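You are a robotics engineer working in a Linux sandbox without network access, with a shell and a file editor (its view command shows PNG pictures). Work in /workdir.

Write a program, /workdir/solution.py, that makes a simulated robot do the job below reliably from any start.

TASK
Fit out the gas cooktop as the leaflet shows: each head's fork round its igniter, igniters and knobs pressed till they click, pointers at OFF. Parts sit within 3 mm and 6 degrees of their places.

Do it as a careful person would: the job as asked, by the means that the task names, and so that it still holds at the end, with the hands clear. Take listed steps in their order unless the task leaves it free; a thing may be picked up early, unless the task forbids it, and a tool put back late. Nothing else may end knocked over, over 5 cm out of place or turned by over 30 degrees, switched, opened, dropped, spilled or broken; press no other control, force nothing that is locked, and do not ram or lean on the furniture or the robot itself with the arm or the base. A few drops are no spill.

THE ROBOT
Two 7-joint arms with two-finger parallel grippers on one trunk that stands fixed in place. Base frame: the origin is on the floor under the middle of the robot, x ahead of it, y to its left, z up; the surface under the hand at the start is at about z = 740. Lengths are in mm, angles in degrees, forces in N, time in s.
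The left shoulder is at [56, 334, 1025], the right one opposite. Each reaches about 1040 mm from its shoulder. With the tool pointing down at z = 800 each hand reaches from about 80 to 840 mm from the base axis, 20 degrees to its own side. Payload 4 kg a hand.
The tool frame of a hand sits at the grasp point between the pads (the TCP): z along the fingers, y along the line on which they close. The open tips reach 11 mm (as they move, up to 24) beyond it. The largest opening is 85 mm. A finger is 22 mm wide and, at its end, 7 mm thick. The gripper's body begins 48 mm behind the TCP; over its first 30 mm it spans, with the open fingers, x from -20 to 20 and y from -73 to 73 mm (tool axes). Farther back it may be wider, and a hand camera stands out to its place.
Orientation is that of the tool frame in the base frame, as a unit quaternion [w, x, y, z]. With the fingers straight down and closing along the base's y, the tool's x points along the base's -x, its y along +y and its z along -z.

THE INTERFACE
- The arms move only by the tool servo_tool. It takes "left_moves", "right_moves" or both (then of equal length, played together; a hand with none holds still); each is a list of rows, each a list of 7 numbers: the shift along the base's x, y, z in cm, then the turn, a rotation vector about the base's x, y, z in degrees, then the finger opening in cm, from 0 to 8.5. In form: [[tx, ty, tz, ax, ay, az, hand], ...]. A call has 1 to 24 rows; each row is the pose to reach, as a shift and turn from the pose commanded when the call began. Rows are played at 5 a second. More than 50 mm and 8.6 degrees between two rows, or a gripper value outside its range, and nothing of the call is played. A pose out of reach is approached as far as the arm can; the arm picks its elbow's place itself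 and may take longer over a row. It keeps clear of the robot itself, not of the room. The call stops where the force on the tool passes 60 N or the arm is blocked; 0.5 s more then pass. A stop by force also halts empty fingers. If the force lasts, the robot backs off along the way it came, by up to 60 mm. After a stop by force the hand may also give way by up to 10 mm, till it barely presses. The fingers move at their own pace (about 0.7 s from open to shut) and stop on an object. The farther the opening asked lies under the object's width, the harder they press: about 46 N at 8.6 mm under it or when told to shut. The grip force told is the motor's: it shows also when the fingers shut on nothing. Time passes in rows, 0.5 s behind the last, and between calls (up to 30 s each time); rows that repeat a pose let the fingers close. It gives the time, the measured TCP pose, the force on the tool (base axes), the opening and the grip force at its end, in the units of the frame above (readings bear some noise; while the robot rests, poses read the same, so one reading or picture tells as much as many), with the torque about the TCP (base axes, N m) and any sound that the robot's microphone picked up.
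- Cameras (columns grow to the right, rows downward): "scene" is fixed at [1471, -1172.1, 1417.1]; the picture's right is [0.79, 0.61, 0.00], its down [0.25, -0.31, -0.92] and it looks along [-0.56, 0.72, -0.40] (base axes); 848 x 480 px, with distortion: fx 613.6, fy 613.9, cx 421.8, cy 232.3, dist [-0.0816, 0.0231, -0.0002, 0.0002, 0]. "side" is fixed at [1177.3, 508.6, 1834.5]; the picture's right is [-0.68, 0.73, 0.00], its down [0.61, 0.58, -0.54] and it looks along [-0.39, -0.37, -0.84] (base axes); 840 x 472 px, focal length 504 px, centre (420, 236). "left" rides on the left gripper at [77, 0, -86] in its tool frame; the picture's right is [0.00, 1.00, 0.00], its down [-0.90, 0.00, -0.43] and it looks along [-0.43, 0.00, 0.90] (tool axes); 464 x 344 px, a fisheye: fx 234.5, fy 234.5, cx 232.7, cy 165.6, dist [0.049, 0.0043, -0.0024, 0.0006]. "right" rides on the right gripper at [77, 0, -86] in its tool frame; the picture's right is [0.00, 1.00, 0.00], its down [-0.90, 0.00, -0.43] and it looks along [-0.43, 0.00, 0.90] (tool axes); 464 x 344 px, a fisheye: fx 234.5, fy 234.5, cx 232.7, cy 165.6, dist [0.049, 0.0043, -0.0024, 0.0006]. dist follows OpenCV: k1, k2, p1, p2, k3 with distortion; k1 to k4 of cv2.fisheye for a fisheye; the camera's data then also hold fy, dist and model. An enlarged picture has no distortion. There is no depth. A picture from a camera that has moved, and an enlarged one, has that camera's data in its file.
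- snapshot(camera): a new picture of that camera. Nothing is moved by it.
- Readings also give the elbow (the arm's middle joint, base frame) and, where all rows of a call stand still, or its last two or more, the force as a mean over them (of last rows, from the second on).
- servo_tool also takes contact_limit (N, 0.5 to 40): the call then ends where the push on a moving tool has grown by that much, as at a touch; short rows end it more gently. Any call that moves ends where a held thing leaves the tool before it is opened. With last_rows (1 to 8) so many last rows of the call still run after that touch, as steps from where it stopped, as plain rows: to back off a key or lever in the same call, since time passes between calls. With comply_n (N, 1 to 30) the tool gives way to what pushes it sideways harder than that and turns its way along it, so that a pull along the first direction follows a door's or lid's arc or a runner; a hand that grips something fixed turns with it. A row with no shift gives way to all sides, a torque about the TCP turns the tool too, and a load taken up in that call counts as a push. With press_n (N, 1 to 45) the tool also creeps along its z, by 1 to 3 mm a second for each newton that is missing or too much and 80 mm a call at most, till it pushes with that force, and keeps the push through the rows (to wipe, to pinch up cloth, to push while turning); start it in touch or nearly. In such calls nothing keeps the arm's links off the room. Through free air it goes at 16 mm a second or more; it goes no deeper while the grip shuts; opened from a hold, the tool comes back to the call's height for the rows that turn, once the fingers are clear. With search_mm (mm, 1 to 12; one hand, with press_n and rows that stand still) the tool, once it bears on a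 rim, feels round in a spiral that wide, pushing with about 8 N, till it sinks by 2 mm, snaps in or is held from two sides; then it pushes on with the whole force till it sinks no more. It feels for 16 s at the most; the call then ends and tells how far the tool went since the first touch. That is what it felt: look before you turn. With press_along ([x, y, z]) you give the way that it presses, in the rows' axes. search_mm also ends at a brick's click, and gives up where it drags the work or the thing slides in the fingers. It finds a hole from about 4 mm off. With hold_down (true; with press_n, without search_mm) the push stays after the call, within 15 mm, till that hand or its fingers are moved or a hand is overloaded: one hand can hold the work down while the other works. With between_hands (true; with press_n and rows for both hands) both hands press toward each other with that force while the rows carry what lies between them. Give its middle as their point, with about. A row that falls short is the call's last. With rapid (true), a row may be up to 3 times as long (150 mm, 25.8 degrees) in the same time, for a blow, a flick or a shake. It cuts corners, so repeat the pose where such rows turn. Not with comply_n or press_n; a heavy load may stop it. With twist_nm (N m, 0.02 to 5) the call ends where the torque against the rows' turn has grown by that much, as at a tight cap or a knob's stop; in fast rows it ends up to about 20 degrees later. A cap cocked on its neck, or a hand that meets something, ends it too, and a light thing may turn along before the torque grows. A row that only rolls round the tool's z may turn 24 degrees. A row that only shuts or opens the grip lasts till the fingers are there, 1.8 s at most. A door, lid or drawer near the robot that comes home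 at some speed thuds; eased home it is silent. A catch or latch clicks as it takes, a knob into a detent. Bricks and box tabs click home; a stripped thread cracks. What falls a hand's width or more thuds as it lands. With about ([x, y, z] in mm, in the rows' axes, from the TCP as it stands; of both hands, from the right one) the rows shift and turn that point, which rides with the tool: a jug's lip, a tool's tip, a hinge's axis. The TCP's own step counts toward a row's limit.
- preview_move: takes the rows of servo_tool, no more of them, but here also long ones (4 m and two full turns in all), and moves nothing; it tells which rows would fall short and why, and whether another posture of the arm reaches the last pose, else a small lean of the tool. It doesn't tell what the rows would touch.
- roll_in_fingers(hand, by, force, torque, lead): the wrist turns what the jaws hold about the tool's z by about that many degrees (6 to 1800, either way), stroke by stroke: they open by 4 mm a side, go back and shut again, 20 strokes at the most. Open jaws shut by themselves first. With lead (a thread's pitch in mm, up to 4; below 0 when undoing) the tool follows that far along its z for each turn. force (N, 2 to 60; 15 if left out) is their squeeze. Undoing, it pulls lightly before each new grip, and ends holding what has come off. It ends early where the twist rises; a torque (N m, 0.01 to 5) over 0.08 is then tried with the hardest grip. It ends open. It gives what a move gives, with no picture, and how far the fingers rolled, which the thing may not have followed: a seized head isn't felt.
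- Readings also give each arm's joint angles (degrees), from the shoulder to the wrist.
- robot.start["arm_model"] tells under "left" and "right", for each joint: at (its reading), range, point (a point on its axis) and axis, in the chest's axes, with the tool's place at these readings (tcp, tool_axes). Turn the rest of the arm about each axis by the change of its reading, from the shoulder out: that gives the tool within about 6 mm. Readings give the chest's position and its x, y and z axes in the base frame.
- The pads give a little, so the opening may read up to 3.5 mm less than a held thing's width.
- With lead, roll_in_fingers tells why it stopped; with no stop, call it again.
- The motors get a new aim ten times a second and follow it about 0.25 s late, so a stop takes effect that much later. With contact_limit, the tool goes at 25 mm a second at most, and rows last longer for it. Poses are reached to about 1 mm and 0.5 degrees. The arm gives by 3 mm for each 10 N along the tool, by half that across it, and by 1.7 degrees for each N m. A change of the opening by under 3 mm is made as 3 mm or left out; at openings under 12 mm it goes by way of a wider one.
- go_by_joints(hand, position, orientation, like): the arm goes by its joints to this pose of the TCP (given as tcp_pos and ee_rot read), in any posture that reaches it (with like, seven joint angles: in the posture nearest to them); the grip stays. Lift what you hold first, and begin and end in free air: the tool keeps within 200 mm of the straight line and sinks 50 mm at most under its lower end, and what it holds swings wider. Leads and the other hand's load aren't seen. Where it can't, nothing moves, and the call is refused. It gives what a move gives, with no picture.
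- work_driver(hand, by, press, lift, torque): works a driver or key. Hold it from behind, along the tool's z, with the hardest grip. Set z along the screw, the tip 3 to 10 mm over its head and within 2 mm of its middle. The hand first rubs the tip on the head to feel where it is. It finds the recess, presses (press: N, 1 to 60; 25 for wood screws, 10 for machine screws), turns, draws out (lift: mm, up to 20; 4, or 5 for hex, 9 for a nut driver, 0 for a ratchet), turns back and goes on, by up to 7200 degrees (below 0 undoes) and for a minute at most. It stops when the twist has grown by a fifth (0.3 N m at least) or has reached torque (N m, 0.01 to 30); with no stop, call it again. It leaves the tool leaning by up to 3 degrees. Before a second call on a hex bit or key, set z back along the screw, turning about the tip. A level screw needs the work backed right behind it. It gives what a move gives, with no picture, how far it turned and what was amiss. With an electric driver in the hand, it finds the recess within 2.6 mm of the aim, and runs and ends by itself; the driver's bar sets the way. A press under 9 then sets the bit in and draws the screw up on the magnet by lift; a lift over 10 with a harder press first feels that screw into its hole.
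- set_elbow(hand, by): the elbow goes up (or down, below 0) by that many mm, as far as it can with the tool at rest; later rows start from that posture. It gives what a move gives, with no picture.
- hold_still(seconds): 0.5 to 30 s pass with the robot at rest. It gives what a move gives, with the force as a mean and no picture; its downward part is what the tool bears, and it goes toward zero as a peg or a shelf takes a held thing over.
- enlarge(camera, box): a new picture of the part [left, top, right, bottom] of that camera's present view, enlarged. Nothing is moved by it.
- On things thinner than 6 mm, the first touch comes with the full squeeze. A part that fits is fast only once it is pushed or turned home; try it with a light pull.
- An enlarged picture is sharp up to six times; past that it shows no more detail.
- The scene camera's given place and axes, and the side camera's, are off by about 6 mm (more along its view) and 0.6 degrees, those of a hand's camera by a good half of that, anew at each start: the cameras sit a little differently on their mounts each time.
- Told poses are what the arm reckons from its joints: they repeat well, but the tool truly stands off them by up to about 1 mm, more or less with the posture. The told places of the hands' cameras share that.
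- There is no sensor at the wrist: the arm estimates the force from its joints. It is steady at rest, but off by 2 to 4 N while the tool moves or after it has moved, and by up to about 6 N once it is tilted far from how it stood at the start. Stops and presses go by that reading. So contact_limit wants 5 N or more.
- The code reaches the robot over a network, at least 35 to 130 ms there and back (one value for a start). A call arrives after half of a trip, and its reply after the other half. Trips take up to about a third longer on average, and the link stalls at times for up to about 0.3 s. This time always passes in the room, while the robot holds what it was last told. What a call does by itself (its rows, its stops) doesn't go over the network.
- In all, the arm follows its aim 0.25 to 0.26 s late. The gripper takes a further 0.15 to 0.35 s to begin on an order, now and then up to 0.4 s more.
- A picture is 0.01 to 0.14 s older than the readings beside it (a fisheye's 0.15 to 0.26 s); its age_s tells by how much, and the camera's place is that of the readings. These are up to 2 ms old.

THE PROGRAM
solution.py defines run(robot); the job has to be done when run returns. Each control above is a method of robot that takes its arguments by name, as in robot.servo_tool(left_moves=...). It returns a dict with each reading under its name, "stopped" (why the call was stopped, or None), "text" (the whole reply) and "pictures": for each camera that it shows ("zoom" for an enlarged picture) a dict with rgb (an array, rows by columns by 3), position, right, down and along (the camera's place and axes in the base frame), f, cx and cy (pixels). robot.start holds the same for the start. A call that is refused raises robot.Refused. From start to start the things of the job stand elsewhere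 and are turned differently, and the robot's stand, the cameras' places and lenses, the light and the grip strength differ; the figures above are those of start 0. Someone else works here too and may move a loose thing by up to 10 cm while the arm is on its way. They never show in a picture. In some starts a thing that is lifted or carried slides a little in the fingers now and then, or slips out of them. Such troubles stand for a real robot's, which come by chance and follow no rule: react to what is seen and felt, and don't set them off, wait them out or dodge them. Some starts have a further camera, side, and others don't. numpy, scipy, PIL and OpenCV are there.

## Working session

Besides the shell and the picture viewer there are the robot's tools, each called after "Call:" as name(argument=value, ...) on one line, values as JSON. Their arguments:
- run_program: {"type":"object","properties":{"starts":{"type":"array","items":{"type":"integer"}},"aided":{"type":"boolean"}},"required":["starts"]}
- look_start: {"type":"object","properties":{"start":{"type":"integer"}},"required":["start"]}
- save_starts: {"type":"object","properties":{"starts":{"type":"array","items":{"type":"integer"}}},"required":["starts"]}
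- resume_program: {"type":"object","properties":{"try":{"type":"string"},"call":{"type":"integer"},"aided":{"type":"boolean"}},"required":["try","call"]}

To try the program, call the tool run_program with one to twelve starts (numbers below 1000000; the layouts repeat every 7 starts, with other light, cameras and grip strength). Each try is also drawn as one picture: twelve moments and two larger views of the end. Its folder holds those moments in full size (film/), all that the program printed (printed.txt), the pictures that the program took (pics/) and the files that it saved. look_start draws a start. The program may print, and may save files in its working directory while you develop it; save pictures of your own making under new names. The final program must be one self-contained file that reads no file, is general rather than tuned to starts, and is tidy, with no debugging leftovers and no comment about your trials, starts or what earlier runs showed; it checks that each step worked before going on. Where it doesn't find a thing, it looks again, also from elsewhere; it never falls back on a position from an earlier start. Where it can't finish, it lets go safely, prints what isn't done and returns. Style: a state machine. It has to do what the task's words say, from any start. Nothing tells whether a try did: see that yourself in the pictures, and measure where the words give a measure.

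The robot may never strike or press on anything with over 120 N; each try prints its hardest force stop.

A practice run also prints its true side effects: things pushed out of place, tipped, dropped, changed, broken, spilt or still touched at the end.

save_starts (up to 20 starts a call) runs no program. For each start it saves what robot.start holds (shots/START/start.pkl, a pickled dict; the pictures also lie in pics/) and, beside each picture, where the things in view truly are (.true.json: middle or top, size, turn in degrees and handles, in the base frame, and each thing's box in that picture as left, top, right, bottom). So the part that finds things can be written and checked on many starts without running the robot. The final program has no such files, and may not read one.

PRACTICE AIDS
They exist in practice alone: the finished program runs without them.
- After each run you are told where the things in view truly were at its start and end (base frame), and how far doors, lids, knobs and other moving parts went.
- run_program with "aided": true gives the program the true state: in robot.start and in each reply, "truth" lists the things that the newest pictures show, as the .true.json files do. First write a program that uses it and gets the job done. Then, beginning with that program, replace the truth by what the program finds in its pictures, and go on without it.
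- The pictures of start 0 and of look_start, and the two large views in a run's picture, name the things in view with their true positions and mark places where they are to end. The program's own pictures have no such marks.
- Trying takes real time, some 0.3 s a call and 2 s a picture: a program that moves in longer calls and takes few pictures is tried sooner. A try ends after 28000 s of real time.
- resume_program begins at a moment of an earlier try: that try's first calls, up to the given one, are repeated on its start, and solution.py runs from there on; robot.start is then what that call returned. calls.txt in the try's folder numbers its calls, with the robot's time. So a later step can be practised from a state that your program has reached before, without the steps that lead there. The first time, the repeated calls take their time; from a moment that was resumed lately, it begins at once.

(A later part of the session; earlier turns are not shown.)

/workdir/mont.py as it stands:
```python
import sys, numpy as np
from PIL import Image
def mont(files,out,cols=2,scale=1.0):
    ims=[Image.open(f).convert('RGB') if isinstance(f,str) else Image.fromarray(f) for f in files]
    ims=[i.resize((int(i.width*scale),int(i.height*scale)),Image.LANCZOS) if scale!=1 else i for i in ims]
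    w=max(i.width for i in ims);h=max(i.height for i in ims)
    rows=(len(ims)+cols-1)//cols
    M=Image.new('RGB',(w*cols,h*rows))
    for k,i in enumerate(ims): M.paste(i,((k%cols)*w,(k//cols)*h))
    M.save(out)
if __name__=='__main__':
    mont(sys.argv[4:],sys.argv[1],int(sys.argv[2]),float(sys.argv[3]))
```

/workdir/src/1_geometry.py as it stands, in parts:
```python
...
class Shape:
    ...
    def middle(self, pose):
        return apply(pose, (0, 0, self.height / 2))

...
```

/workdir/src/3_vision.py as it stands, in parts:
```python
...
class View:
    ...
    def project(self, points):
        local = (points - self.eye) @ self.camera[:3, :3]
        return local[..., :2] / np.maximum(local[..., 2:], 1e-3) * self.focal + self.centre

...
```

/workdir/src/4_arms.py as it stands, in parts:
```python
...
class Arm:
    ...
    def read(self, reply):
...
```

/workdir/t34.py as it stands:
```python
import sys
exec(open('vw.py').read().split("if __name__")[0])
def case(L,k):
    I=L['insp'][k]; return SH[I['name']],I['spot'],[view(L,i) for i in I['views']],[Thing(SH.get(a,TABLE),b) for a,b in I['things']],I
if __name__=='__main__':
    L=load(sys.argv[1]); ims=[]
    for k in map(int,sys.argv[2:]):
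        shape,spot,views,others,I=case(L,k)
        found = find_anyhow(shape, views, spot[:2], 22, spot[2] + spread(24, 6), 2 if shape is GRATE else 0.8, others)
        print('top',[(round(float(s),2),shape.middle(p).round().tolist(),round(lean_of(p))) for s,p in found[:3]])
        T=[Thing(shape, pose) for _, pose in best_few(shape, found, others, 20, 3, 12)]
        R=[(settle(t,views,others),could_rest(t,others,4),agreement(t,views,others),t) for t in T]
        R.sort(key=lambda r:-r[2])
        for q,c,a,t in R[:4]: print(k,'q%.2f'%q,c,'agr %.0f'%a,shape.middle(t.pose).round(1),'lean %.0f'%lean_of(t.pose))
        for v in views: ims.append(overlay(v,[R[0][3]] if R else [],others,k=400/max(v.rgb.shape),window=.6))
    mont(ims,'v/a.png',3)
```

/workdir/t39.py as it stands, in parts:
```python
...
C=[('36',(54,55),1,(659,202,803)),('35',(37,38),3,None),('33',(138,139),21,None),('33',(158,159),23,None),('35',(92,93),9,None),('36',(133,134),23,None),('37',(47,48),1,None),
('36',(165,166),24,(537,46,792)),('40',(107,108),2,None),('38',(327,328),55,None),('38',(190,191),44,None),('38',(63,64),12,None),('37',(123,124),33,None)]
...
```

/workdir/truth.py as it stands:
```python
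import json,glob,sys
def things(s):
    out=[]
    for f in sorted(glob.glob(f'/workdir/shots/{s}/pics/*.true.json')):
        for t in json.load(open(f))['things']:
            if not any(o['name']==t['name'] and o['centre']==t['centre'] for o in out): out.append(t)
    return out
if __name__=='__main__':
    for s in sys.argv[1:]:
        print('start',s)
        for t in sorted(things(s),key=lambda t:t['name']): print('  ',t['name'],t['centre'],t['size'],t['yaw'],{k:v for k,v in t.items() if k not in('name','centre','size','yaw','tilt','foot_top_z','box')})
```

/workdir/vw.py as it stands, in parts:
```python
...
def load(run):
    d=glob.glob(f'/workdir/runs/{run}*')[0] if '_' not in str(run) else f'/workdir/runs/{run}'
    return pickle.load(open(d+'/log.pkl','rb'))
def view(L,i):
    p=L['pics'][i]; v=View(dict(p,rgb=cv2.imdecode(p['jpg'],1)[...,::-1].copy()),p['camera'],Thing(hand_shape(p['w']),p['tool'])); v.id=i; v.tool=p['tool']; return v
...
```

```bash
cd /workdir && sed -n 330,600p src/6_job*; cat hook.py exp/drop.py
```

```text
    def rescue(self, part):
        """A move for a part that can't go to a seat from where it lies: to a free spot, or else just aside."""
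        others, spots = self.things(part), [self.place(spot) for spot in self.free_spots(part)[:7]]
        grasps = self.grasps[part.shape].poses[np.isfinite(self.grasps[part.shape].own)]
        if part.shape.bands:
            holds = Holds(self.rested(part), self.arms, others)
            grasps = holds.as_it_lies() if holds.lean > 25 else grasps
            plan = spots and not self.is_covered(part) and plan_righting(holds, spots)
            if plan:
                cost, arm, grasp, end = plan
                return Move(cost, part, Seat('relay', part.shape, inverse(self.cooktop.pose) @ end, 0), arm, grasp)
        plan = plan_drag(self.rested(part), grasps, self.arms, others)
        if plan:
            cost, arm, tool, stroke = plan
            return Move(cost, part, None, arm, inverse(part.pose) @ tool, stroke=stroke)

    # ------------------------------------------------------------ states

    def set_up(self):
        for arm in self.arms:
            if not any(arm.unfold(self.home(arm)) for _ in range(3)):
                return self.report
            if not arm.calibrate():
                arm.follow([shifted(self.home(arm), (60, arm.side * 60, -60))])
                arm.calibrate()
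        return self.find_cooktop

    def find_cooktop(self):
        beside, above = [arm.picture(WIDE) for arm in self.arms], []
        for x in (600, 680, 540):
            for arm in self.arms:
                self.travel(arm, tool_pose((x, arm.side * 90, self.over_table(300)), -20 * arm.side, 10))
                above.append(arm.picture(WIDE))
            plan = Plan(above, (350, -350), (1000, 350), 3)
            self.cooktop.pose = plan.matches(COOKTOP, self.over_table(PLATE), np.arange(60, 120, 1.5), 1)[0][1]
            if fit(self.cooktop, above, (5, 5, 8, 0.01, 0.01, 2), windows=(5, 3, 2)) > 0.5:
                break
        else:
            return self.finish
        self.table.pose = level(0, 0, self.cooktop.pose[2, 3] - PLATE)
        poses = [self.cooktop.pose @ level(x, 280 + y, -PLATE, yaw)
                 for x in spread(180, 8) for y in spread(32, 8) for yaw in spread(9, 3)]
        choose_sheet(self.leaflet, beside + above, poses, [self.cooktop])
        return self.survey

    def survey(self):
        """Look over the table from one place after another, until every part's place is known."""
        places = [(540, 430, 10), (720, 430, 20)], [(400, 450, 5), (600, 260, 10), (780, 300, 25), (640, 560, 15)]
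        for group, arm in itertools.product(places, self.arms[::-1]):
            for x, y, tilt in group:
                if any(thing.pose is None for thing in [*self.parts, self.rack]):
                    self.travel(arm, tool_pose((x, arm.side * y, self.over_table(320)), 0, tilt))
                    self.scan(arm)
        return self.hunt

    def hunt(self):
        """Search the next spot for a missing part, which may lie in any attitude and on anything."""
        part = next((part for part in self.loose() if part.pose is None and self.unsearched[part]), None)
        if not part:
            return self.choose_move
        shape, last_seen = part.shape, len(self.unsearched[part]) > len(SEARCH_SPOTS)
        spot, found = self.ground(self.unsearched[part].pop(0)) + [0, 0, 10], []
        arm, views = self.look_round(spot, 180, 330, 2)
        if not views:
            return self.hunt
        self.verify(arm, views[-1])
        reach, step = (120, 2) if shape is GRATE else (40, 1.25)
        for shift in itertools.product(spread(120 - reach, 80), repeat=2):
            tile = find_anyhow(shape, views, spot[:2] + shift, reach, self.over_table(np.arange(5, 115, 9)), step,
                               self.things())
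            found += best_few(shape, tile, self.things(), 3, 25, 180)
        found.sort(key=lambda item: item[0] * (np.linalg.norm(shape.middle(item[1]) - spot) / 500 - 1))
        likely = [shape.middle(pose) for _, pose in best_few(shape, found, self.things(), 2 + last_seen, 25, 180)]
        any(self.inspect(part, place) for place in likely + [spot] * last_seen)
        return self.hunt

    def lose(self, part):
        self.forget(part)
        return self.hunt

    def choose_move(self):
        """Take the next step of the leaflet: go on with the part last handled, or else with the one best at hand."""
        step = next(([s for s in step if not s.part] for step in self.steps if not all(s.part for s in step)), [])
        last, moves = self.move and self.move.part, []
        for shape in {seat.shape: None for seat in step}:
            parts = [part for part in self.loose()
                     if part.shape is shape and part.pose is not None and self.tries[part] < MOST_TRIES]
            options = [[self.best_move(part, seat) for part in parts] for seat in step if seat.shape is shape]
            pairs = linear_sum_assignment([[min(move.cost, 99) for move in row] for row in options])
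            moves += [options[row][column] for row, column in zip(*pairs)]
        moves.sort(key=lambda move: (not (move.part is last and (move.cost < 99 or lean_of(last.pose) > 4)), move.cost))
        for move in moves:
            self.move = move if np.isfinite(move.cost) else self.rescue(move.part)
            if self.move:
                self.tries[move.part] += 1
                return self.approach if self.move.seat else self.drag
        return self.finish

    def drag(self):
        move, arm, part = self.move, self.move.arm, self.move.part
        pose, arm.opening = part.pose @ move.grasp, TIPS
        if self.travel(arm, raised(pose, 40)) and arm.lower(pose, [16, 7]) and not arm.feel(raised(pose, -6), 2, 6):
            arm.stroke(move.stroke)
            part.pose = shifted(part.pose, move.stroke)
        arm.snags.append(pose)
        arm.follow([raised(arm.pose, 12)], 4)
        arm.follow([raised(arm.pose, LOOK)])
        return self.lose(part)

    def approach(self):
        move, arm, part = self.move, self.move.arm, self.move.part
        arm.opening = min(part.shape.width + PLAY, 85)
        if not self.travel(arm, raised(part.pose @ move.grasp, LOOK)):
            self.park(arm)
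            return self.choose_move
        turn = 180 if part.shape.symmetry == 360 and lean_of(part.pose) < 25 else 12
        if not self.sight(part, self.close_up(arm, part), 5, turn):
            return self.lose(part)
        return self.grasp if alike(part.pose, move.origin, 5, 6) else self.choose_move

    def grasp(self):
        move, arm, part = self.move, self.move.arm, self.move.part
        move.origin, pose = part.pose, part.pose @ move.grasp
        tips = apply(pose, self.grasps[part.shape].cloud)[:, 2].min()
        top = apply(part.pose, part.shape.hull)[:, 2].max() - tips
        if arm.lower(pose, [top + 14, top + 4]) and arm.feel(pose, 5):
            arm.grip(0)
            move.held = inverse(arm.pose) @ part.pose
            move.held[1, 3] = inverse(move.grasp)[1, 3]
            if self.holding() and arm.follow([raised(pose, 20)], 6) and self.see_held():
                return self.carry
        arm.snags.append(pose)
        return self.put_back

    def put_back(self):
        """Set whatever is still held down where it came from, and look for the part anew."""
        move, arm, part = self.move, self.move.arm, self.move.part
        pose = move.origin @ inverse(move.held)
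        if self.holding() and self.travel(arm, raised(pose, 30), part) and arm.lower(pose, [19, 11]):
            self.set_down(pose, 4)
            part.pose = move.origin
        arm.grip(part.shape.width + PLAY)
        arm.follow([raised(arm.pose, LOOK)])
        return self.lose(part)

    def carry(self):
        """Bring the part near its seat, to where the camera sees the seat beyond it."""
        move, arm, part, seat = self.move, self.move.arm, self.move.part, self.move.seat
        heading = np.radians(heading_of(self.goal()))
        back = part.shape.width / 2 + 14 if seat.entry and part.shape.size < 50 else 0
        pose = shifted(self.goal(), (-back * np.cos(heading), -back * np.sin(heading), seat.entry + 30))
        arrived = self.travel(arm, pose, part)
        if not (self.see_held() and arrived):
            return self.put_back
        if seat.entry:
            self.see_seat(arm, seat)
        return self.align

    def align(self):
        move, arm, entry = self.move, self.move.arm, self.move.seat.entry
        for _ in range(3):
            goal = self.goal()
            arrived = (arm.follow([raised(goal, max(arm.pose[2, 3] - goal[2, 3], entry + 22))], 20)
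                       and arm.lower(goal, [entry + 13, entry + 5]))
            if not (self.see_held() and arrived):
                return self.put_back
            if np.linalg.norm((self.goal() - goal)[:3, 3] * [1, 1, 0.3]) < 1:
                break
        return self.seat_part

    def seat_part(self):
        arm, seat = self.move.arm, self.move.seat
        arm.clicked = False
        self.set_down(self.goal(), 3.5 if seat.clicks else 2.5 if seat.entry else np.inf)
        if seat.clicks and self.holding() and not arm.clicked:
            arm.press(0.55 * arm.squeeze)
        return self.release

    def release(self):
        arm, part = self.move.arm, self.move.part
        part.pose = arm.pose @ self.move.held
        arm.grip(part.shape.width + PLAY)
        arm.follow([raised(arm.pose, 30), raised(arm.pose, LOOK)], 25)
        return self.check

    def check(self):
        move, arm, part, seat = self.move, self.move.arm, self.move.part, self.move.seat
        views, others, place = self.close_up(arm, part), self.near(part), self.place(seat, move.turn)
        choose(part, views, [*around(part.pose, 2, 0.5), *around(place, 2, 0.5)], 0.3, others)
        if fit(part, views, (1, 1, 1, 1.5, 1.5, 2), others, windows=(0.9, 0.6)) < 0.4:
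            return self.lose(part)
        off = inverse(place) @ part.pose
        if lean_of(part.pose) < 3:
            part.pose = upright(part.pose)
        turned = abs(yaw_of(off)) if part.shape.symmetry > 5 else 0
        if apart(place, part.pose) < 2.2 and abs(off[2, 3]) < 3 and max(lean_of(off), turned) < 4:
            if not seat.clicks or arm.clicked:
                seat.part = part
            elif move.pushes:
                return self.push_home
        return self.choose_move

    def push_home(self):
        """Press a part that has not clicked yet with the finger tips, which can push harder than the grip."""
        move, arm, part = self.move, self.move.arm, self.move.part
        arm.grip(TIPS)
        pose = self.goal()
        top = apply(part.pose, (0, 0, part.shape.probe[1]))
        pose = shifted(pose, top - apply(pose, (-10, 0, tip_reach(TIPS))))
        arm.lower(pose, [16, 7])
        arm.feel(raised(pose, -2), 2.5)
        while move.pushes and not arm.clicked:
            arm.press(move.pushes.pop(0))
        arm.follow([raised(pose, 20)], 25)
        arm.opening = part.shape.width + PLAY
        arm.follow([raised(self.goal(), LOOK)], 25)
        return self.check

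    def finish(self):
        for arm in self.arms:
            self.travel(arm, self.home(arm))
        return self.report

    def report(self):
        undone = [seat.name for seat in self.seats if not seat.part]
        print('Not done: ' + ', '.join(undone) if undone else 'The cooktop is fitted out.')


def run(robot):
    Job(robot).run()


# ======== development hook
import pickle as _pk, time as _tm, traceback as _tb, os as _os
np.set_printoptions(precision=2,suppress=True,linewidth=250)
_L=open('log.txt','w'); _S=dict(t=0,n=0,truth=None,job=None,state='',pics=[],call=0)
def _log(*a): print(*a,file=_L,flush=True)
def _pv(T): return np.r_[T[:3,3],yaw_of(T),lean_of(T)]
def _six(T): return np.r_[T[:3,3],Rotation.from_matrix(T[:3,:3]).as_rotvec(degrees=True)]
_read=Arm.read
def read(self,r):
    _read(self,r); _S['t']=r['t']
    if r.get('truth'): _S['truth']=r['truth']
Arm.read=read
_servo=Arm.servo
def servo(self,poses,**o):
    ok=_servo(self,poses,**o); d=(self.pose-poses[-1])[:3,3]; r=_S['last']
    _log('   #%d %.1f %s n%d %s'%(_S['call'],_S['t'],self.name[0],len(poses),o or ''),self.pose[:3,3].round(1),'h%.0f t%.0f'%(heading_of(self.pose),180-lean_of(self.pose)),'err',d.round(1),'%.1f'%np.linalg.norm(turn_between(self.pose,poses[-1])),'F',r[self.name+'_ft_force'],'w',self.width,self.squeeze,'q',self.joints.round(),'el',np.round(r[self.name+'_elbow']),r.get('heard') or '',self.stopped or '',[l for l in r['text'].split('\n') if not l.startswith(('left','right','chest','t:','heard','stopped','truth'))] or '')
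    return ok
Arm.servo=servo
class _Spy:
    def __init__(s,r): s._r=r
    def __getattr__(s,k):
        f=getattr(s._r,k)
        if k in('start','Refused'): return f
        def g(**kw):
            r=f(**kw); _S['call']+=1
            if k!='enlarge': _S['last']=r
            if r.get('truth'): _S['truth']=r['truth']
            if k=='enlarge': _S['pic']=r['pictures']['zoom']
            return r
        return g
_picture=Arm.picture
def picture(self,box):
    v=_picture(self,box); p=_S['pic']; v.id=len(_S['pics'])
    _S['pics'].append(dict(jpg=cv2.imencode('.jpg',np.ascontiguousarray(p['rgb'][...,::-1]),[cv2.IMWRITE_JPEG_QUALITY,97,cv2.IMWRITE_JPEG_SAMPLING_FACTOR,cv2.IMWRITE_JPEG_SAMPLING_FACTOR_444])[1],f=p['f'],cx=p['cx'],cy=p['cy'],camera=v.camera,tool=self.pose,w=self.width,state=_S['state'],call=_S['call'],truth=_S['truth']))
    return v
Arm.picture=picture
_fit=fit; _F=[]
_TN={'grate':'pan grate','knob':'burner knob','cooktop':'gas cooktop',**{k+' head':k+' burner head' for k in BURNERS},**{k+' cap':k+' burner cap' for k in BURNERS}}
def fit(thing,views,sigma,others=(),axes=None,*a,**kw):
    p0=thing.pose; q=_fit(thing,views,sigma,others,axes,*a,**kw)
    if _S.get('quiet'): return q
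    tr=_vs(thing)
    _F.append(dict(name=thing.shape.name,before=p0,after=thing.pose,q=q,views=[v.id for v in views],state=_S['state'],others=[(o.shape.name,o.pose) for o in others],sigma=sigma,axes=axes))
    _log('      fit%d %s v%s q%.2f'%(len(_F)-1,thing.shape.name,[v.id for v in views],q),_pv(thing.pose).round(1),tr)
    return q
_held=Job.see_held
def see_held(self,*a,**k):
    ok=_held(self,*a,**k); m=self.move; _log('      held',ok,_six(m.grasp@m.held).round(2)); return ok
Job.see_held=see_held
_settle=settle
def settle(*a):
    _S['quiet']=True
    try: return _settle(*a)
    finally: _S['quiet']=False
def _vs(thing):
    T=[t for t in (_S['truth'] or []) if t['name']==_TN.get(thing.shape.name,thing.shape.name)]
    if not T: return ''
    c=apply(thing.pose,(0,8.5 if 'head' in thing.shape.name else 0,getattr(thing.shape,'height',-28)/2)); t=min(T,key=lambda t:np.linalg.norm(c-t['centre']))
    return '| vs truth %s yaw %.1f tilt %s'%((c-t['centre']).round(1),wrap(yaw_of(thing.pose)-t['yaw'],max(getattr(thing.shape,'symmetry',360),1)),t.get('tilt'))
_inspect=Job.inspect
def inspect(self,part,spot):
    n=len(_S['pics']); ok=_inspect(self,part,spot); V=list(range(n,len(_S['pics'])))
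    _S.setdefault('insp',[]).append(dict(name=part.shape.name,spot=spot,views=V,things=[(o.shape.name,o.pose) for o in self.things(part)],pose=part.pose,truth=_S['truth']))
    _log('   INSPECT%d'%(len(_S['insp'])-1),part.shape.name,spot.round(),'v',V,ok,*([_pv(part.pose).round(1),_vs(part)] if ok else [])); return ok
Job.inspect=inspect
_forget=Job.forget
def forget(self,part): _log('   FORGET',part.shape.name,_pv(part.pose).round()); _forget(self,part)
Job.forget=forget
_T0=_tm.time()
def _wrap(name):
    f=getattr(Job,name)
    def g(self):
        _S['state']=name; m=self.move; c0=_tm.process_time(); n=len(_S['pics'])
        _log('%s t=%.0f real=%.0f'%(name.upper(),_S['t'],_tm.time()-_T0),*([m.seat.name if m.seat else 'drag %s'%m.stroke.round(),'/',m.part.shape.name,'/',m.arm.name,'lean %.0f'%lean_of(m.part.pose),'cost %.1f'%m.cost] if name in('approach','drag') else []))
        if name=='choose_move': _S.setdefault('scenes',[]).append(dict(call=_S['call'],t=_S['t'],things=[(o.shape.name,o.pose) for o in self.things()],seated=[s.name for s in self.seats if s.part]))
        try: nxt=f(self)
        except self.robot.Refused as e: _log('   REFUSED',str(e)[:300]); raise
        if name=='check' and m.part.pose is not None: _log('   RESULT',m.seat.name,'OK' if m.seat.part else 'NOT','click' if m.arm.clicked and m.seat.clicks else '',_pv(inverse(self.place(m.seat,m.turn))@m.part.pose).round(1))
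        if name in('survey','hunt') and any(p.pose is None for p in self.parts): _log('   lost:',[p.shape.name for p in self.parts if p.pose is None],'views',n,len(_S['pics']))
        if name=='find_cooktop' and self.leaflet.pose is not None: _log('   leaflet',_pv(self.leaflet.pose),'table',self.over_table(0))
        return nxt
    g.__name__=name; setattr(Job,name,g)
def _hook():
    for n in 'set_up find_cooktop survey hunt choose_move drag approach grasp put_back carry align seat_part release check push_home finish report'.split(): _wrap(n)
def run(robot):
    _hook()
    try: Job(_Spy(robot)).run()
    except BaseException: _log(_tb.format_exc()); raise
    finally: _pk.dump(dict(pics=_S['pics'],fits=_F,insp=_S.get('insp'),scenes=_S.get('scenes')),open('log.pkl','wb'))

# ======== drop experiment
import random
_rng=random.Random(); _P={'igniter':.45,'grate':.35,'wok ring':.6,'flame ring':.6,'knob':.35}
_carry=Job.carry
def carry(self):
    move,arm,part=self.move,self.move.arm,self.move.part
    if self.tries[part]>1 or _rng.random()>_P.get(part.shape.name,.35): return _carry(self)
    follow=arm.follow
    def dropping(poses,step=45.0):
        del arm.follow
        rows=[];last=arm.pose
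        for p in poses: rows+=leg(last,p,step); last=p
        n=_rng.randrange(len(rows)); rows=(rows+[last]*4)[:n+4]
        if len(rows)>24: arm.servo(rows[:-12]); n-=len(rows)-12; rows=rows[-12:]
        R=[np.r_[(p-arm.pose)[:3,3]/10,turn_between(arm.pose,p),0 if i<n else min(8.5,part.shape.width/10+2)].tolist() for i,p in enumerate(rows)]
        arm.read(self.robot.servo_tool(**{arm.name+'_moves':R})); arm.width=min(85,part.shape.width+20)
        _log('DROP',part.shape.name,'from',_pv(rows[n+1]@move.held).round(0)); return False
    arm.follow=dropping
    try: return _carry(self)
    finally: arm.__dict__.pop('follow',None)
Job.carry=carry
_finish=Job.finish
def finish(self):
    step=next(([s for s in step if not s.part] for step in self.steps if not all(s.part for s in step)),[])
    if not step or self.leaflet.pose is None: return _finish(self)
    _log('GIVEUP',[s.name for s in step],[(p.shape.name,None if p.pose is None else _pv(p.pose).round(),self.tries[p]) for p in self.loose() if p.shape in [s.shape for s in step]])
    dead=step
    for _ in range(2): dead=dead+[s for s in self.seats if s.under in dead and s not in dead]
    self.steps=[[s for s in st if s not in dead] for st in self.steps]; self.seats=[s for s in self.seats if s not in dead]
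    return self.choose_move
Job.finish=finish
_forget2=Job.forget
def forget(self,part): _forget2(self,part); self.unsearched[part]=self.unsearched[part][:29]
Job.forget=forget
_hunt=Job.hunt
def hunt(self):
    for p in self.parts:
        if p.pose is None and 0<len(self.unsearched[p])<len(SEARCH_SPOTS)-7: self.unsearched[p]=[]
    return _hunt(self)
Job.hunt=hunt
```

```bash
cd /workdir && cat t39.py; ls; ls runs 2>/dev/null | tail; cat odd.sh sm.sh mv.sh; cat vw.py | head -50
```

```text
import sys; A=sys.argv[1:]; sys.argv=['x']
from t34 import *
import time
# run, hunt views, insp index for things, true middle
C=[('36',(54,55),1,(659,202,803)),('35',(37,38),3,None),('33',(138,139),21,None),('33',(158,159),23,None),('35',(92,93),9,None),('36',(133,134),23,None),('37',(47,48),1,None),
('36',(165,166),24,(537,46,792)),('40',(107,108),2,None),('38',(327,328),55,None),('38',(190,191),44,None),('38',(63,64),12,None),('37',(123,124),33,None)]
def ranks(n):
    run,hv,k,true=C[n]; L=load('019_start'+run); shape,spot,_,others,I=case(L,k)
    others=[o for o in others if o.shape is not RACK]+[Thing(RACK,level(740,275,740))]
    true=np.array(true if true else shape.middle(I['pose'])); views=[view(L,i) for i in hv]; spot=true+[40,-30,0]; found=[]; t0=time.time()
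    for shift in itertools.product(spread(80,80),repeat=2):
        tile=find_anyhow(shape,views,spot[:2]+shift,40,740+np.arange(5,115,9),1.25,others); found+=best_few(shape,tile,others,3,25,180)
    found.sort(key=lambda f:-f[0]); F=best_few(shape,found,others,8,25,180)
    print(n,run,shape.name,true.round(),[int(v.shows(true[None])[0]) for v in views],' '.join(('*%.1f*' if np.linalg.norm((shape.middle(p)-true)[:2])<20 else '%.1f')%s for s,p in F),'| top',shape.middle(F[0][1]).round(),'%.0fs'%(time.time()-t0),flush=True)
if __name__=='__main__':
    for n in map(int,A): ranks(n)
__pycache__
build.sh
dev.py
dr.py
dropbuild.sh
ed.py
ex.sh
exp
geo.py
hook.py
lib0.py
mont.py
mv.sh
odd.sh
old
p.py
pics
runs
shots
sm.sh
solution.py
src
st1.py
start0
t.py
t1.py
t10.py
t11.py
t12.py
t2.py
t20.py
t21.py
t22.py
t23.py
t24.py
t25.py
t3.py
t30.py
t31.py
t32.py
t33.py
t34.py
t35.py
t36.py
t37.py
t38.py
t39.py
t4.py
t5.py
t6.py
t7.py
t8.py
t9.py
tr.py
truth.py
v
vw.py
017_start33
018_start11
018_start33
019_start33
019_start35
019_start36
019_start37
019_start38
019_start39
019_start40
#!/bin/bash
# only the moves that were not plain
for d in "$@"; do ./sm.sh $d | grep -v -E '^t=[0-9]+ [a-z ]+ cost [0-9.]+ OK( click)? \[[^]]*\]$' | grep -v '^$'; cat runs/$d/printed.txt | tail -2; done
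#!/bin/bash
# one line per move
for d in "$@"; do echo "== $d"; awk '/^(APPROACH|DRAG)/{s=$0; sub(/^[A-Z]* /,"",s); sub(/real=[0-9]* /,"",s); sub(/lean 0 /,"",s); n=split(s,a,"/"); printf "\n%s %s", a[1], a[3]; next} /RESULT/{s=$0; sub(/.*(OK|NOT)/,"",s); printf " %s%s", ($0~/ OK /?"OK":"NOT"), s} /^PUT_BACK/{printf " PUT_BACK"} /^PUSH_HOME/{printf " PUSH"} /search_mm/{printf " probe"} /left the tool/{printf " SLIP"} /  held False/{printf " heldF"} /^DROP/{printf " DROP"} /^GIVEUP/{printf " GIVEUP"} /FORGET/{printf " FORGET(%s)",$2} /INSPECT/{printf " insp%s", ($0~/True/?"+":"-")} /REFUSED/{printf " REFUSED"} /lost: \[.+\]/{printf " hunt"} /Traceback/{printf " CRASH"} END{print ""}' runs/$d/log.txt | tr -s ' '; tail -1 runs/$d/log.txt | cut -c1-60; done
#!/bin/bash
# mv.sh run n [from-state] [to-state]
awk -v N=$2 '/^APPROACH/{n++} n==N' runs/$1/log.txt | sed -n "/^${3:-APPROACH}/,/^${4:-CHOOSE}/p" | sed -e 's/ q \[[^]]*\]//' -e "s/\['stops so far[^]]*\]//" -e 's/; the commanded pose.*measured one//' -e "s/'press_along': \[0, 0, -1\], //" -e "s/'contact_limit'/cl/" | tr -s ' ' | cut -c1-${W:-170}
exec(open('/workdir/dev.py').read().replace('[1-3]','[1-6]'))
SH={s.name:s for s in [TABLE,COOKTOP,RACK,LEAFLET,IGNITER,FLAME_RING,KNOB,GRATE,WOK_RING,*HEADS.values(),*CAPS.values()]}
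def load(run):
    d=glob.glob(f'/workdir/runs/{run}*')[0] if '_' not in str(run) else f'/workdir/runs/{run}'
    return pickle.load(open(d+'/log.pkl','rb'))
def view(L,i):
    p=L['pics'][i]; v=View(dict(p,rgb=cv2.imdecode(p['jpg'],1)[...,::-1].copy()),p['camera'],Thing(hand_shape(p['w']),p['tool'])); v.id=i; v.tool=p['tool']; return v
def showfit(L,k,n=480):
    f=L['fits'][k]; t=Thing(SH[f['name']],f['after']); o=[Thing(SH[a],b) for a,b in f['others']]; out=[]
    for i in f['views']:
        v=view(L,i); im=overlay(v,[t],o,k=n/max(v.rgb.shape),window=.6); cv2.putText(im,'fit%d v%d %s q%.2f'%(k,i,f['name'],f['q']),(4,14),0,.5,(255,255,0)); out.append(im)
    return out
if __name__=='__main__':
    L=load(sys.argv[1]); ims=[]
    for a in sys.argv[2:]:
        if a[0]=='v': im=(view(L,int(a[1:])).rgb*255).astype(np.uint8); cv2.putText(im,a,(4,14),0,.5,(255,255,0)); ims.append(im)
        else: ims+=showfit(L,int(a))
    mont(ims,'v/a.png',min(4,len(ims)))
```

```bash
cd /workdir && cat t34.py dev.py | cut -c1-260; (python3 t39.py 0 1 2 3 4 5 > /tmp/a.txt &  python3 t39.py 6 7 8 9 10 11 12 > /tmp/b.txt; wait); cat /tmp/a.txt /tmp/b.txt
```

```text
import sys
exec(open('vw.py').read().split("if __name__")[0])
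def case(L,k):
    I=L['insp'][k]; return SH[I['name']],I['spot'],[view(L,i) for i in I['views']],[Thing(SH.get(a,TABLE),b) for a,b in I['things']],I
if __name__=='__main__':
    L=load(sys.argv[1]); ims=[]
    for k in map(int,sys.argv[2:]):
        shape,spot,views,others,I=case(L,k)
        found = find_anyhow(shape, views, spot[:2], 22, spot[2] + spread(24, 6), 2 if shape is GRATE else 0.8, others)
        print('top',[(round(float(s),2),shape.middle(p).round().tolist(),round(lean_of(p))) for s,p in found[:3]])
        T=[Thing(shape, pose) for _, pose in best_few(shape, found, others, 20, 3, 12)]
        R=[(settle(t,views,others),could_rest(t,others,4),agreement(t,views,others),t) for t in T]
        R.sort(key=lambda r:-r[2])
        for q,c,a,t in R[:4]: print(k,'q%.2f'%q,c,'agr %.0f'%a,shape.middle(t.pose).round(1),'lean %.0f'%lean_of(t.pose))
        for v in views: ims.append(overlay(v,[R[0][3]] if R else [],others,k=400/max(v.rgb.shape),window=.6))
    mont(ims,'v/a.png',3)
import glob,pickle,sys,time
import numpy as np, cv2
exec(''.join(open(f).read() for f in sorted(glob.glob('/workdir/src/[1-3]*.py'))))
from mont import mont
from truth import things
np.set_printoptions(precision=2,suppress=True,linewidth=200)
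MOUNT0=frame((77,0,-85.5)); a=np.radians(25.5); MOUNT0[:3,:3]=np.array([[0,1,0],[-np.cos(a),0,-np.sin(a)],[-np.sin(a),0,np.cos(a)]]).T
def told(p):
    R=np.array([p['right'],p['down'],p['along']],float).T; u,_,vt=np.linalg.svd(R); T=np.eye(4); T[:3,:3]=u@vt; T[:3,3]=p['position']; return T
def mk(p,mount=MOUNT0,w=None,hand=True):
    tool=told(p)@inverse(MOUNT0); v=View(p,tool@mount,Thing(hand_shape(w if w is not None else p.get('w',85)),tool) if hand else None); v.tool=tool; return v
def logs(run,s): return pickle.load(open(f'/workdir/runs/{run:03d}_start{s}/log.pkl','rb'))
def overlay(view,ths,others=(),k=2,window=.8,crop=None):
    im=cv2.resize((np.clip(view.rgb,0,1)**.8*255).astype(np.uint8),None,fx=k,fy=k,interpolation=cv2.INTER_CUBIC)
    for t in ths:
        rows=measure(t,[view],[o for o in others if o is not t],window)
        for r,uv in zip(rows,view.project(rows[:,:3])):
            ok=r[7]>.8 and abs(r[6])<np.hypot(.3,.8*r[8])
            cv2.circle(im,tuple(np.round(((uv+.5)*k-.5)*16).astype(int)),int(16*1.0),(0,255,0) if ok else (255,0,255),-1,cv2.LINE_AA,4)
    return im
def pv(T): return np.r_[T[:3,3],yaw_of(T),lean_of(T)]
def six(T): return np.r_[T[:3,3],Rotation.from_matrix(T[:3,:3]).as_rotvec(degrees=True)]
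0 36 igniter [659 202 803] [1, 1] 4.9 4.7 3.4 3.0 2.7 2.7 2.3 2.2 | top [695. 276. 745.] 17s
1 35 igniter [471.  98. 793.] [1, 1] 4.0 3.8 3.5 3.4 2.9 *2.8* 2.7 2.6 | top [429. -52. 781.] 19s
2 33 igniter [697. 313. 745.] [1, 1] *6.5* 6.1 5.1 4.4 3.6 3.6 3.5 3.0 | top [697. 314. 745.] 16s
3 33 igniter [727. 170. 791.] [1, 1] 3.3 3.2 3.0 2.8 2.8 2.6 2.5 2.5 | top [880. 204. 745.] 19s
4 35 igniter [736. 240. 745.] [1, 1] 5.4 5.3 *5.2* 3.9 3.8 *3.7* 3.4 3.3 | top [694. 275. 745.] 17s
5 36 igniter [728. 210. 791.] [1, 1] 5.8 5.6 4.3 3.4 3.4 3.2 *3.0* 2.8 | top [697. 275. 745.] 15s
6 37 igniter [674. 213. 746.] [1, 1] 5.0 *4.7* 4.5 3.9 3.3 3.1 3.1 2.9 | top [783. 277. 763.] 18s
7 36 medium head [537  46 792] [1, 1] *5.6* 4.1 3.6 3.5 3.4 3.2 3.0 2.9 | top [535.  49. 790.] 34s
8 40 large cap [ 527. -243.  772.] [1, 1] 9.2 *8.2* 7.4 7.4 6.1 6.0 5.4 5.0 | top [ 455. -170.  772.] 25s
9 38 small cap [571. 298. 746.] [1, 1] *12.0* 5.9 5.6 5.5 5.5 5.4 5.2 4.7 | top [571. 298. 745.] 26s
10 38 flame ring [638. 289. 753.] [1, 1] *16.8* *13.5* 6.9 6.2 6.2 5.0 4.8 4.7 | top [637. 289. 754.] 19s
11 38 igniter [790. 316. 745.] [1, 1] 5.7 5.3 *4.6* 3.6 3.3 3.0 2.9 2.4 | top [784. 275. 745.] 19s
12 37 igniter [744. 312. 747.] [0, 1] 3.9 3.9 3.9 2.5 2.5 2.5 2.4 2.2 | top [810. 267. 745.] 17s
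```

```bash
cd /workdir && cat > t40.py <<'E'
import sys; A=sys.argv[1:]; sys.argv=['x']
exec(open('t39.py').read().split('def ranks')[0].replace("import sys; A=sys.argv[1:]; sys.argv=['x']",""))
ims=[]
for n in map(int,A):
    run,hv,k,true=C[n]; L=load('019_start'+run); shape,spot,_,others,I=case(L,k)
    true=np.array(true if true else shape.middle(I['pose']))
    for i in hv:
        v=view(L,i); im=(v.rgb*255).astype(np.uint8).copy(); p=v.project(true[None].astype(float))[0]; cv2.circle(im,(int(p[0]),int(p[1])),35,(255,0,255),1); cv2.putText(im,'%d %s'%(n,im.shape),(4,14),0,.5,(255,255,0)); ims.append(im)
mont(ims,'v/a.png',2)
E
python3 t40.py 0 3 5
```

```text
(no output)
```

View /workdir/v/a.png

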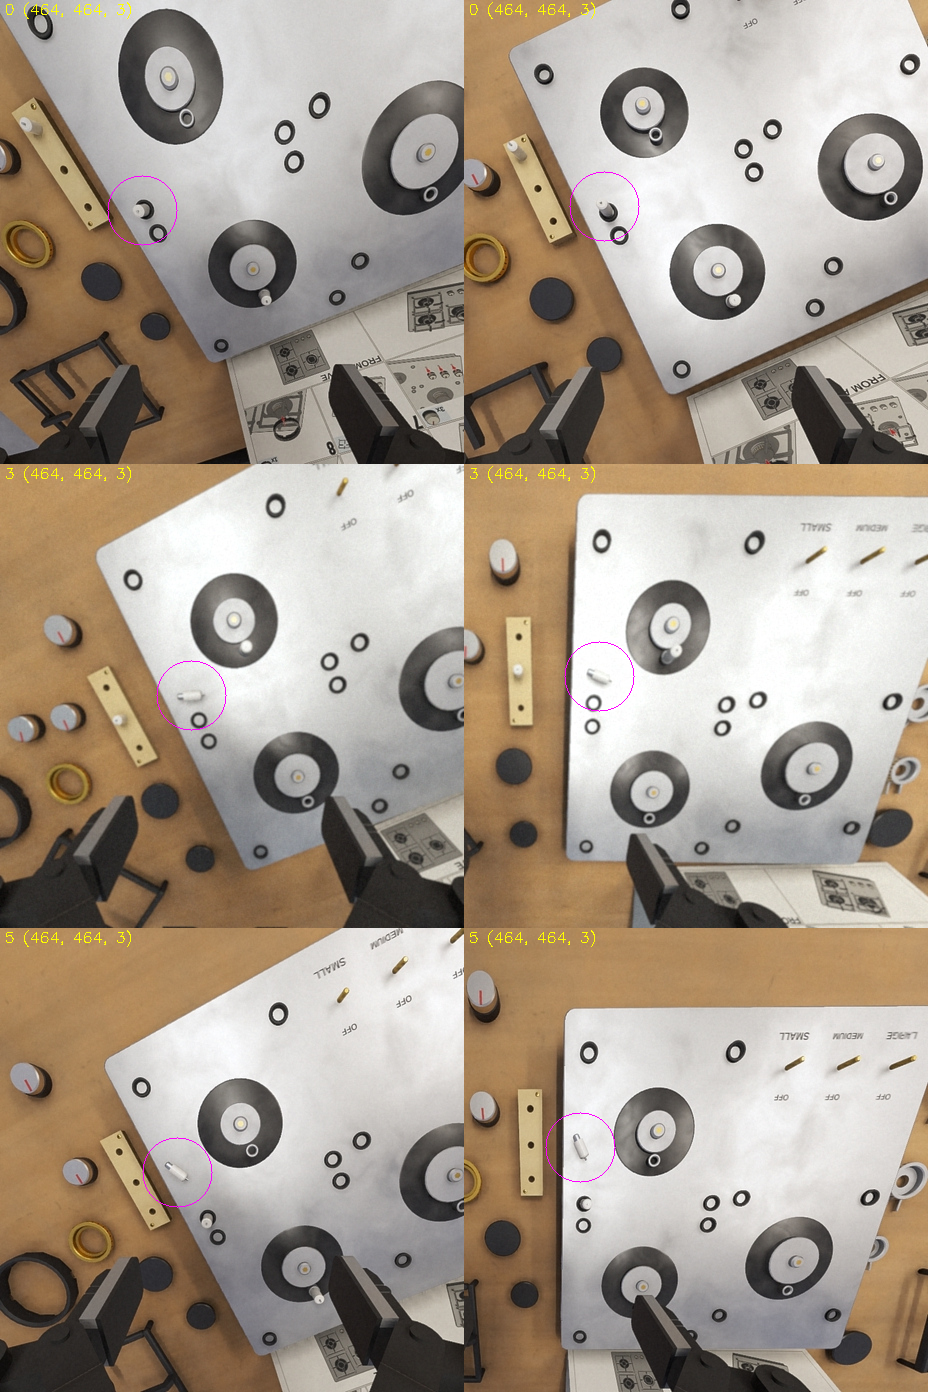

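```bash
cd /workdir && ls runs/019_start35 runs/015_start28 | head -30; cat ed.py; cat tr.py | cut -c1-220; cat t38.py | cut -c1-250
```

```text
runs/015_start28:
calls.txt
film
film.png
log.pkl
log.txt
pics
printed.txt
solution.py

runs/019_start35:
calls.txt
film
film.png
log.pkl
log.txt
pics
printed.txt
solution.py
def sub(f,a,b,cnt=1):
    f={'1':'src/1_geometry.py','2':'src/2_shapes.py','3':'src/3_vision.py','4':'src/4_arms.py','5':'src/5_planner.py','6':'src/6_job.py'}.get(f,f)
    s=open(f).read(); assert a in s,(f,a); open(f,'w').write(s.replace(a,b,cnt))
def between(f,a,b,new):
    f={'1':'src/1_geometry.py','2':'src/2_shapes.py','3':'src/3_vision.py','4':'src/4_arms.py','5':'src/5_planner.py','6':'src/6_job.py'}.get(f,f)
    s=open(f).read(); i=s.index(a); j=s.index(b,i); open(f,'w').write(s[:i]+new+s[j:])
import sys,pickle
# truth of things of a name at a picture
L=pickle.load(open(f'runs/{sys.argv[1]}/log.pkl','rb'))
for i in sys.argv[3:]: print(i,[(t['centre'],t['yaw'],t.get('tilt')) for t in L['pics'][int(i)]['truth'] if sys.argv[2] in t['name']])
import sys,os
A=sys.argv[1:]; sys.argv=['x']
from t32 import *
def solve(j,part,steps=8):
    print(part.shape.name,part.shape.middle(part.pose).round(),'axis',part.pose[:3,2].round(2),'near',[(t.shape.name,t.pose[:2,3].round().tolist()) for t in j.near(part,110) if t.shape not in(TABLE,LEAFLET)])
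    for n in range(steps):
        t0=time.time(); m=min([j.best_move(part,s) for s in j.seats if s.shape is part.shape and not s.part],key=lambda m:m.cost)
        if not np.isfinite(m.cost): m=j.rescue(part)
        if not m: print('   STUCK'); return False
        j.move=m; a=part.pose@m.grasp
        if m.seat:
            b=j.place(m.seat,m.turn); print('   %s %s cost %.1f pick h%.0f t%.0f -> h%.0f t%.0f lean %.0f at'%(m.seat.name,m.arm.name,m.cost,heading_of(a),tilt_of(a),heading_of(b@m.grasp),tilt_of(b@m.grasp),lean_of(b)),b[:3,3].round(),'%.0fs'%(time.t
            if m.seat.name!='relay': return True
            play(j,False); m.seat.part=None
            if lean_of(b)<75: return True
        else:
            print('   drag',m.arm.name,'cost %.1f h%.0f t%.0f'%(m.cost,heading_of(a),tilt_of(a)),m.stroke.round(),'%.0fs'%(time.time()-t0),flush=True); ax=unit(part.pose[:3,2]*[1,1,0]); al=ax*(ax@m.stroke); part.pose=shifted(part.pose,al+(m.stroke-al
CASES={'B':('019_start35',464,(738,224)),'C':('019_start35',1542,(686,229)),'F':('019_start37',657,(667,227)),'H':('019_start38',547,(776,325)),'I':('019_start40',940,(720,226))}
def scene(c):
    run,t,xy=CASES[c]; j=scene_at(run,t); j.rack.pose=level(740,275,740)
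    if c=='C': [setattr(p,'pose',None) for p in j.parts if p.pose is not None and lean_of(p.pose)>45]
    return j,min([p for p in j.parts if p.pose is not None],key=lambda p:np.linalg.norm(p.pose[:2,3]-xy))
if __name__=='__main__':
    for c in A: print(c,end=' '); solve(*scene(c))
```

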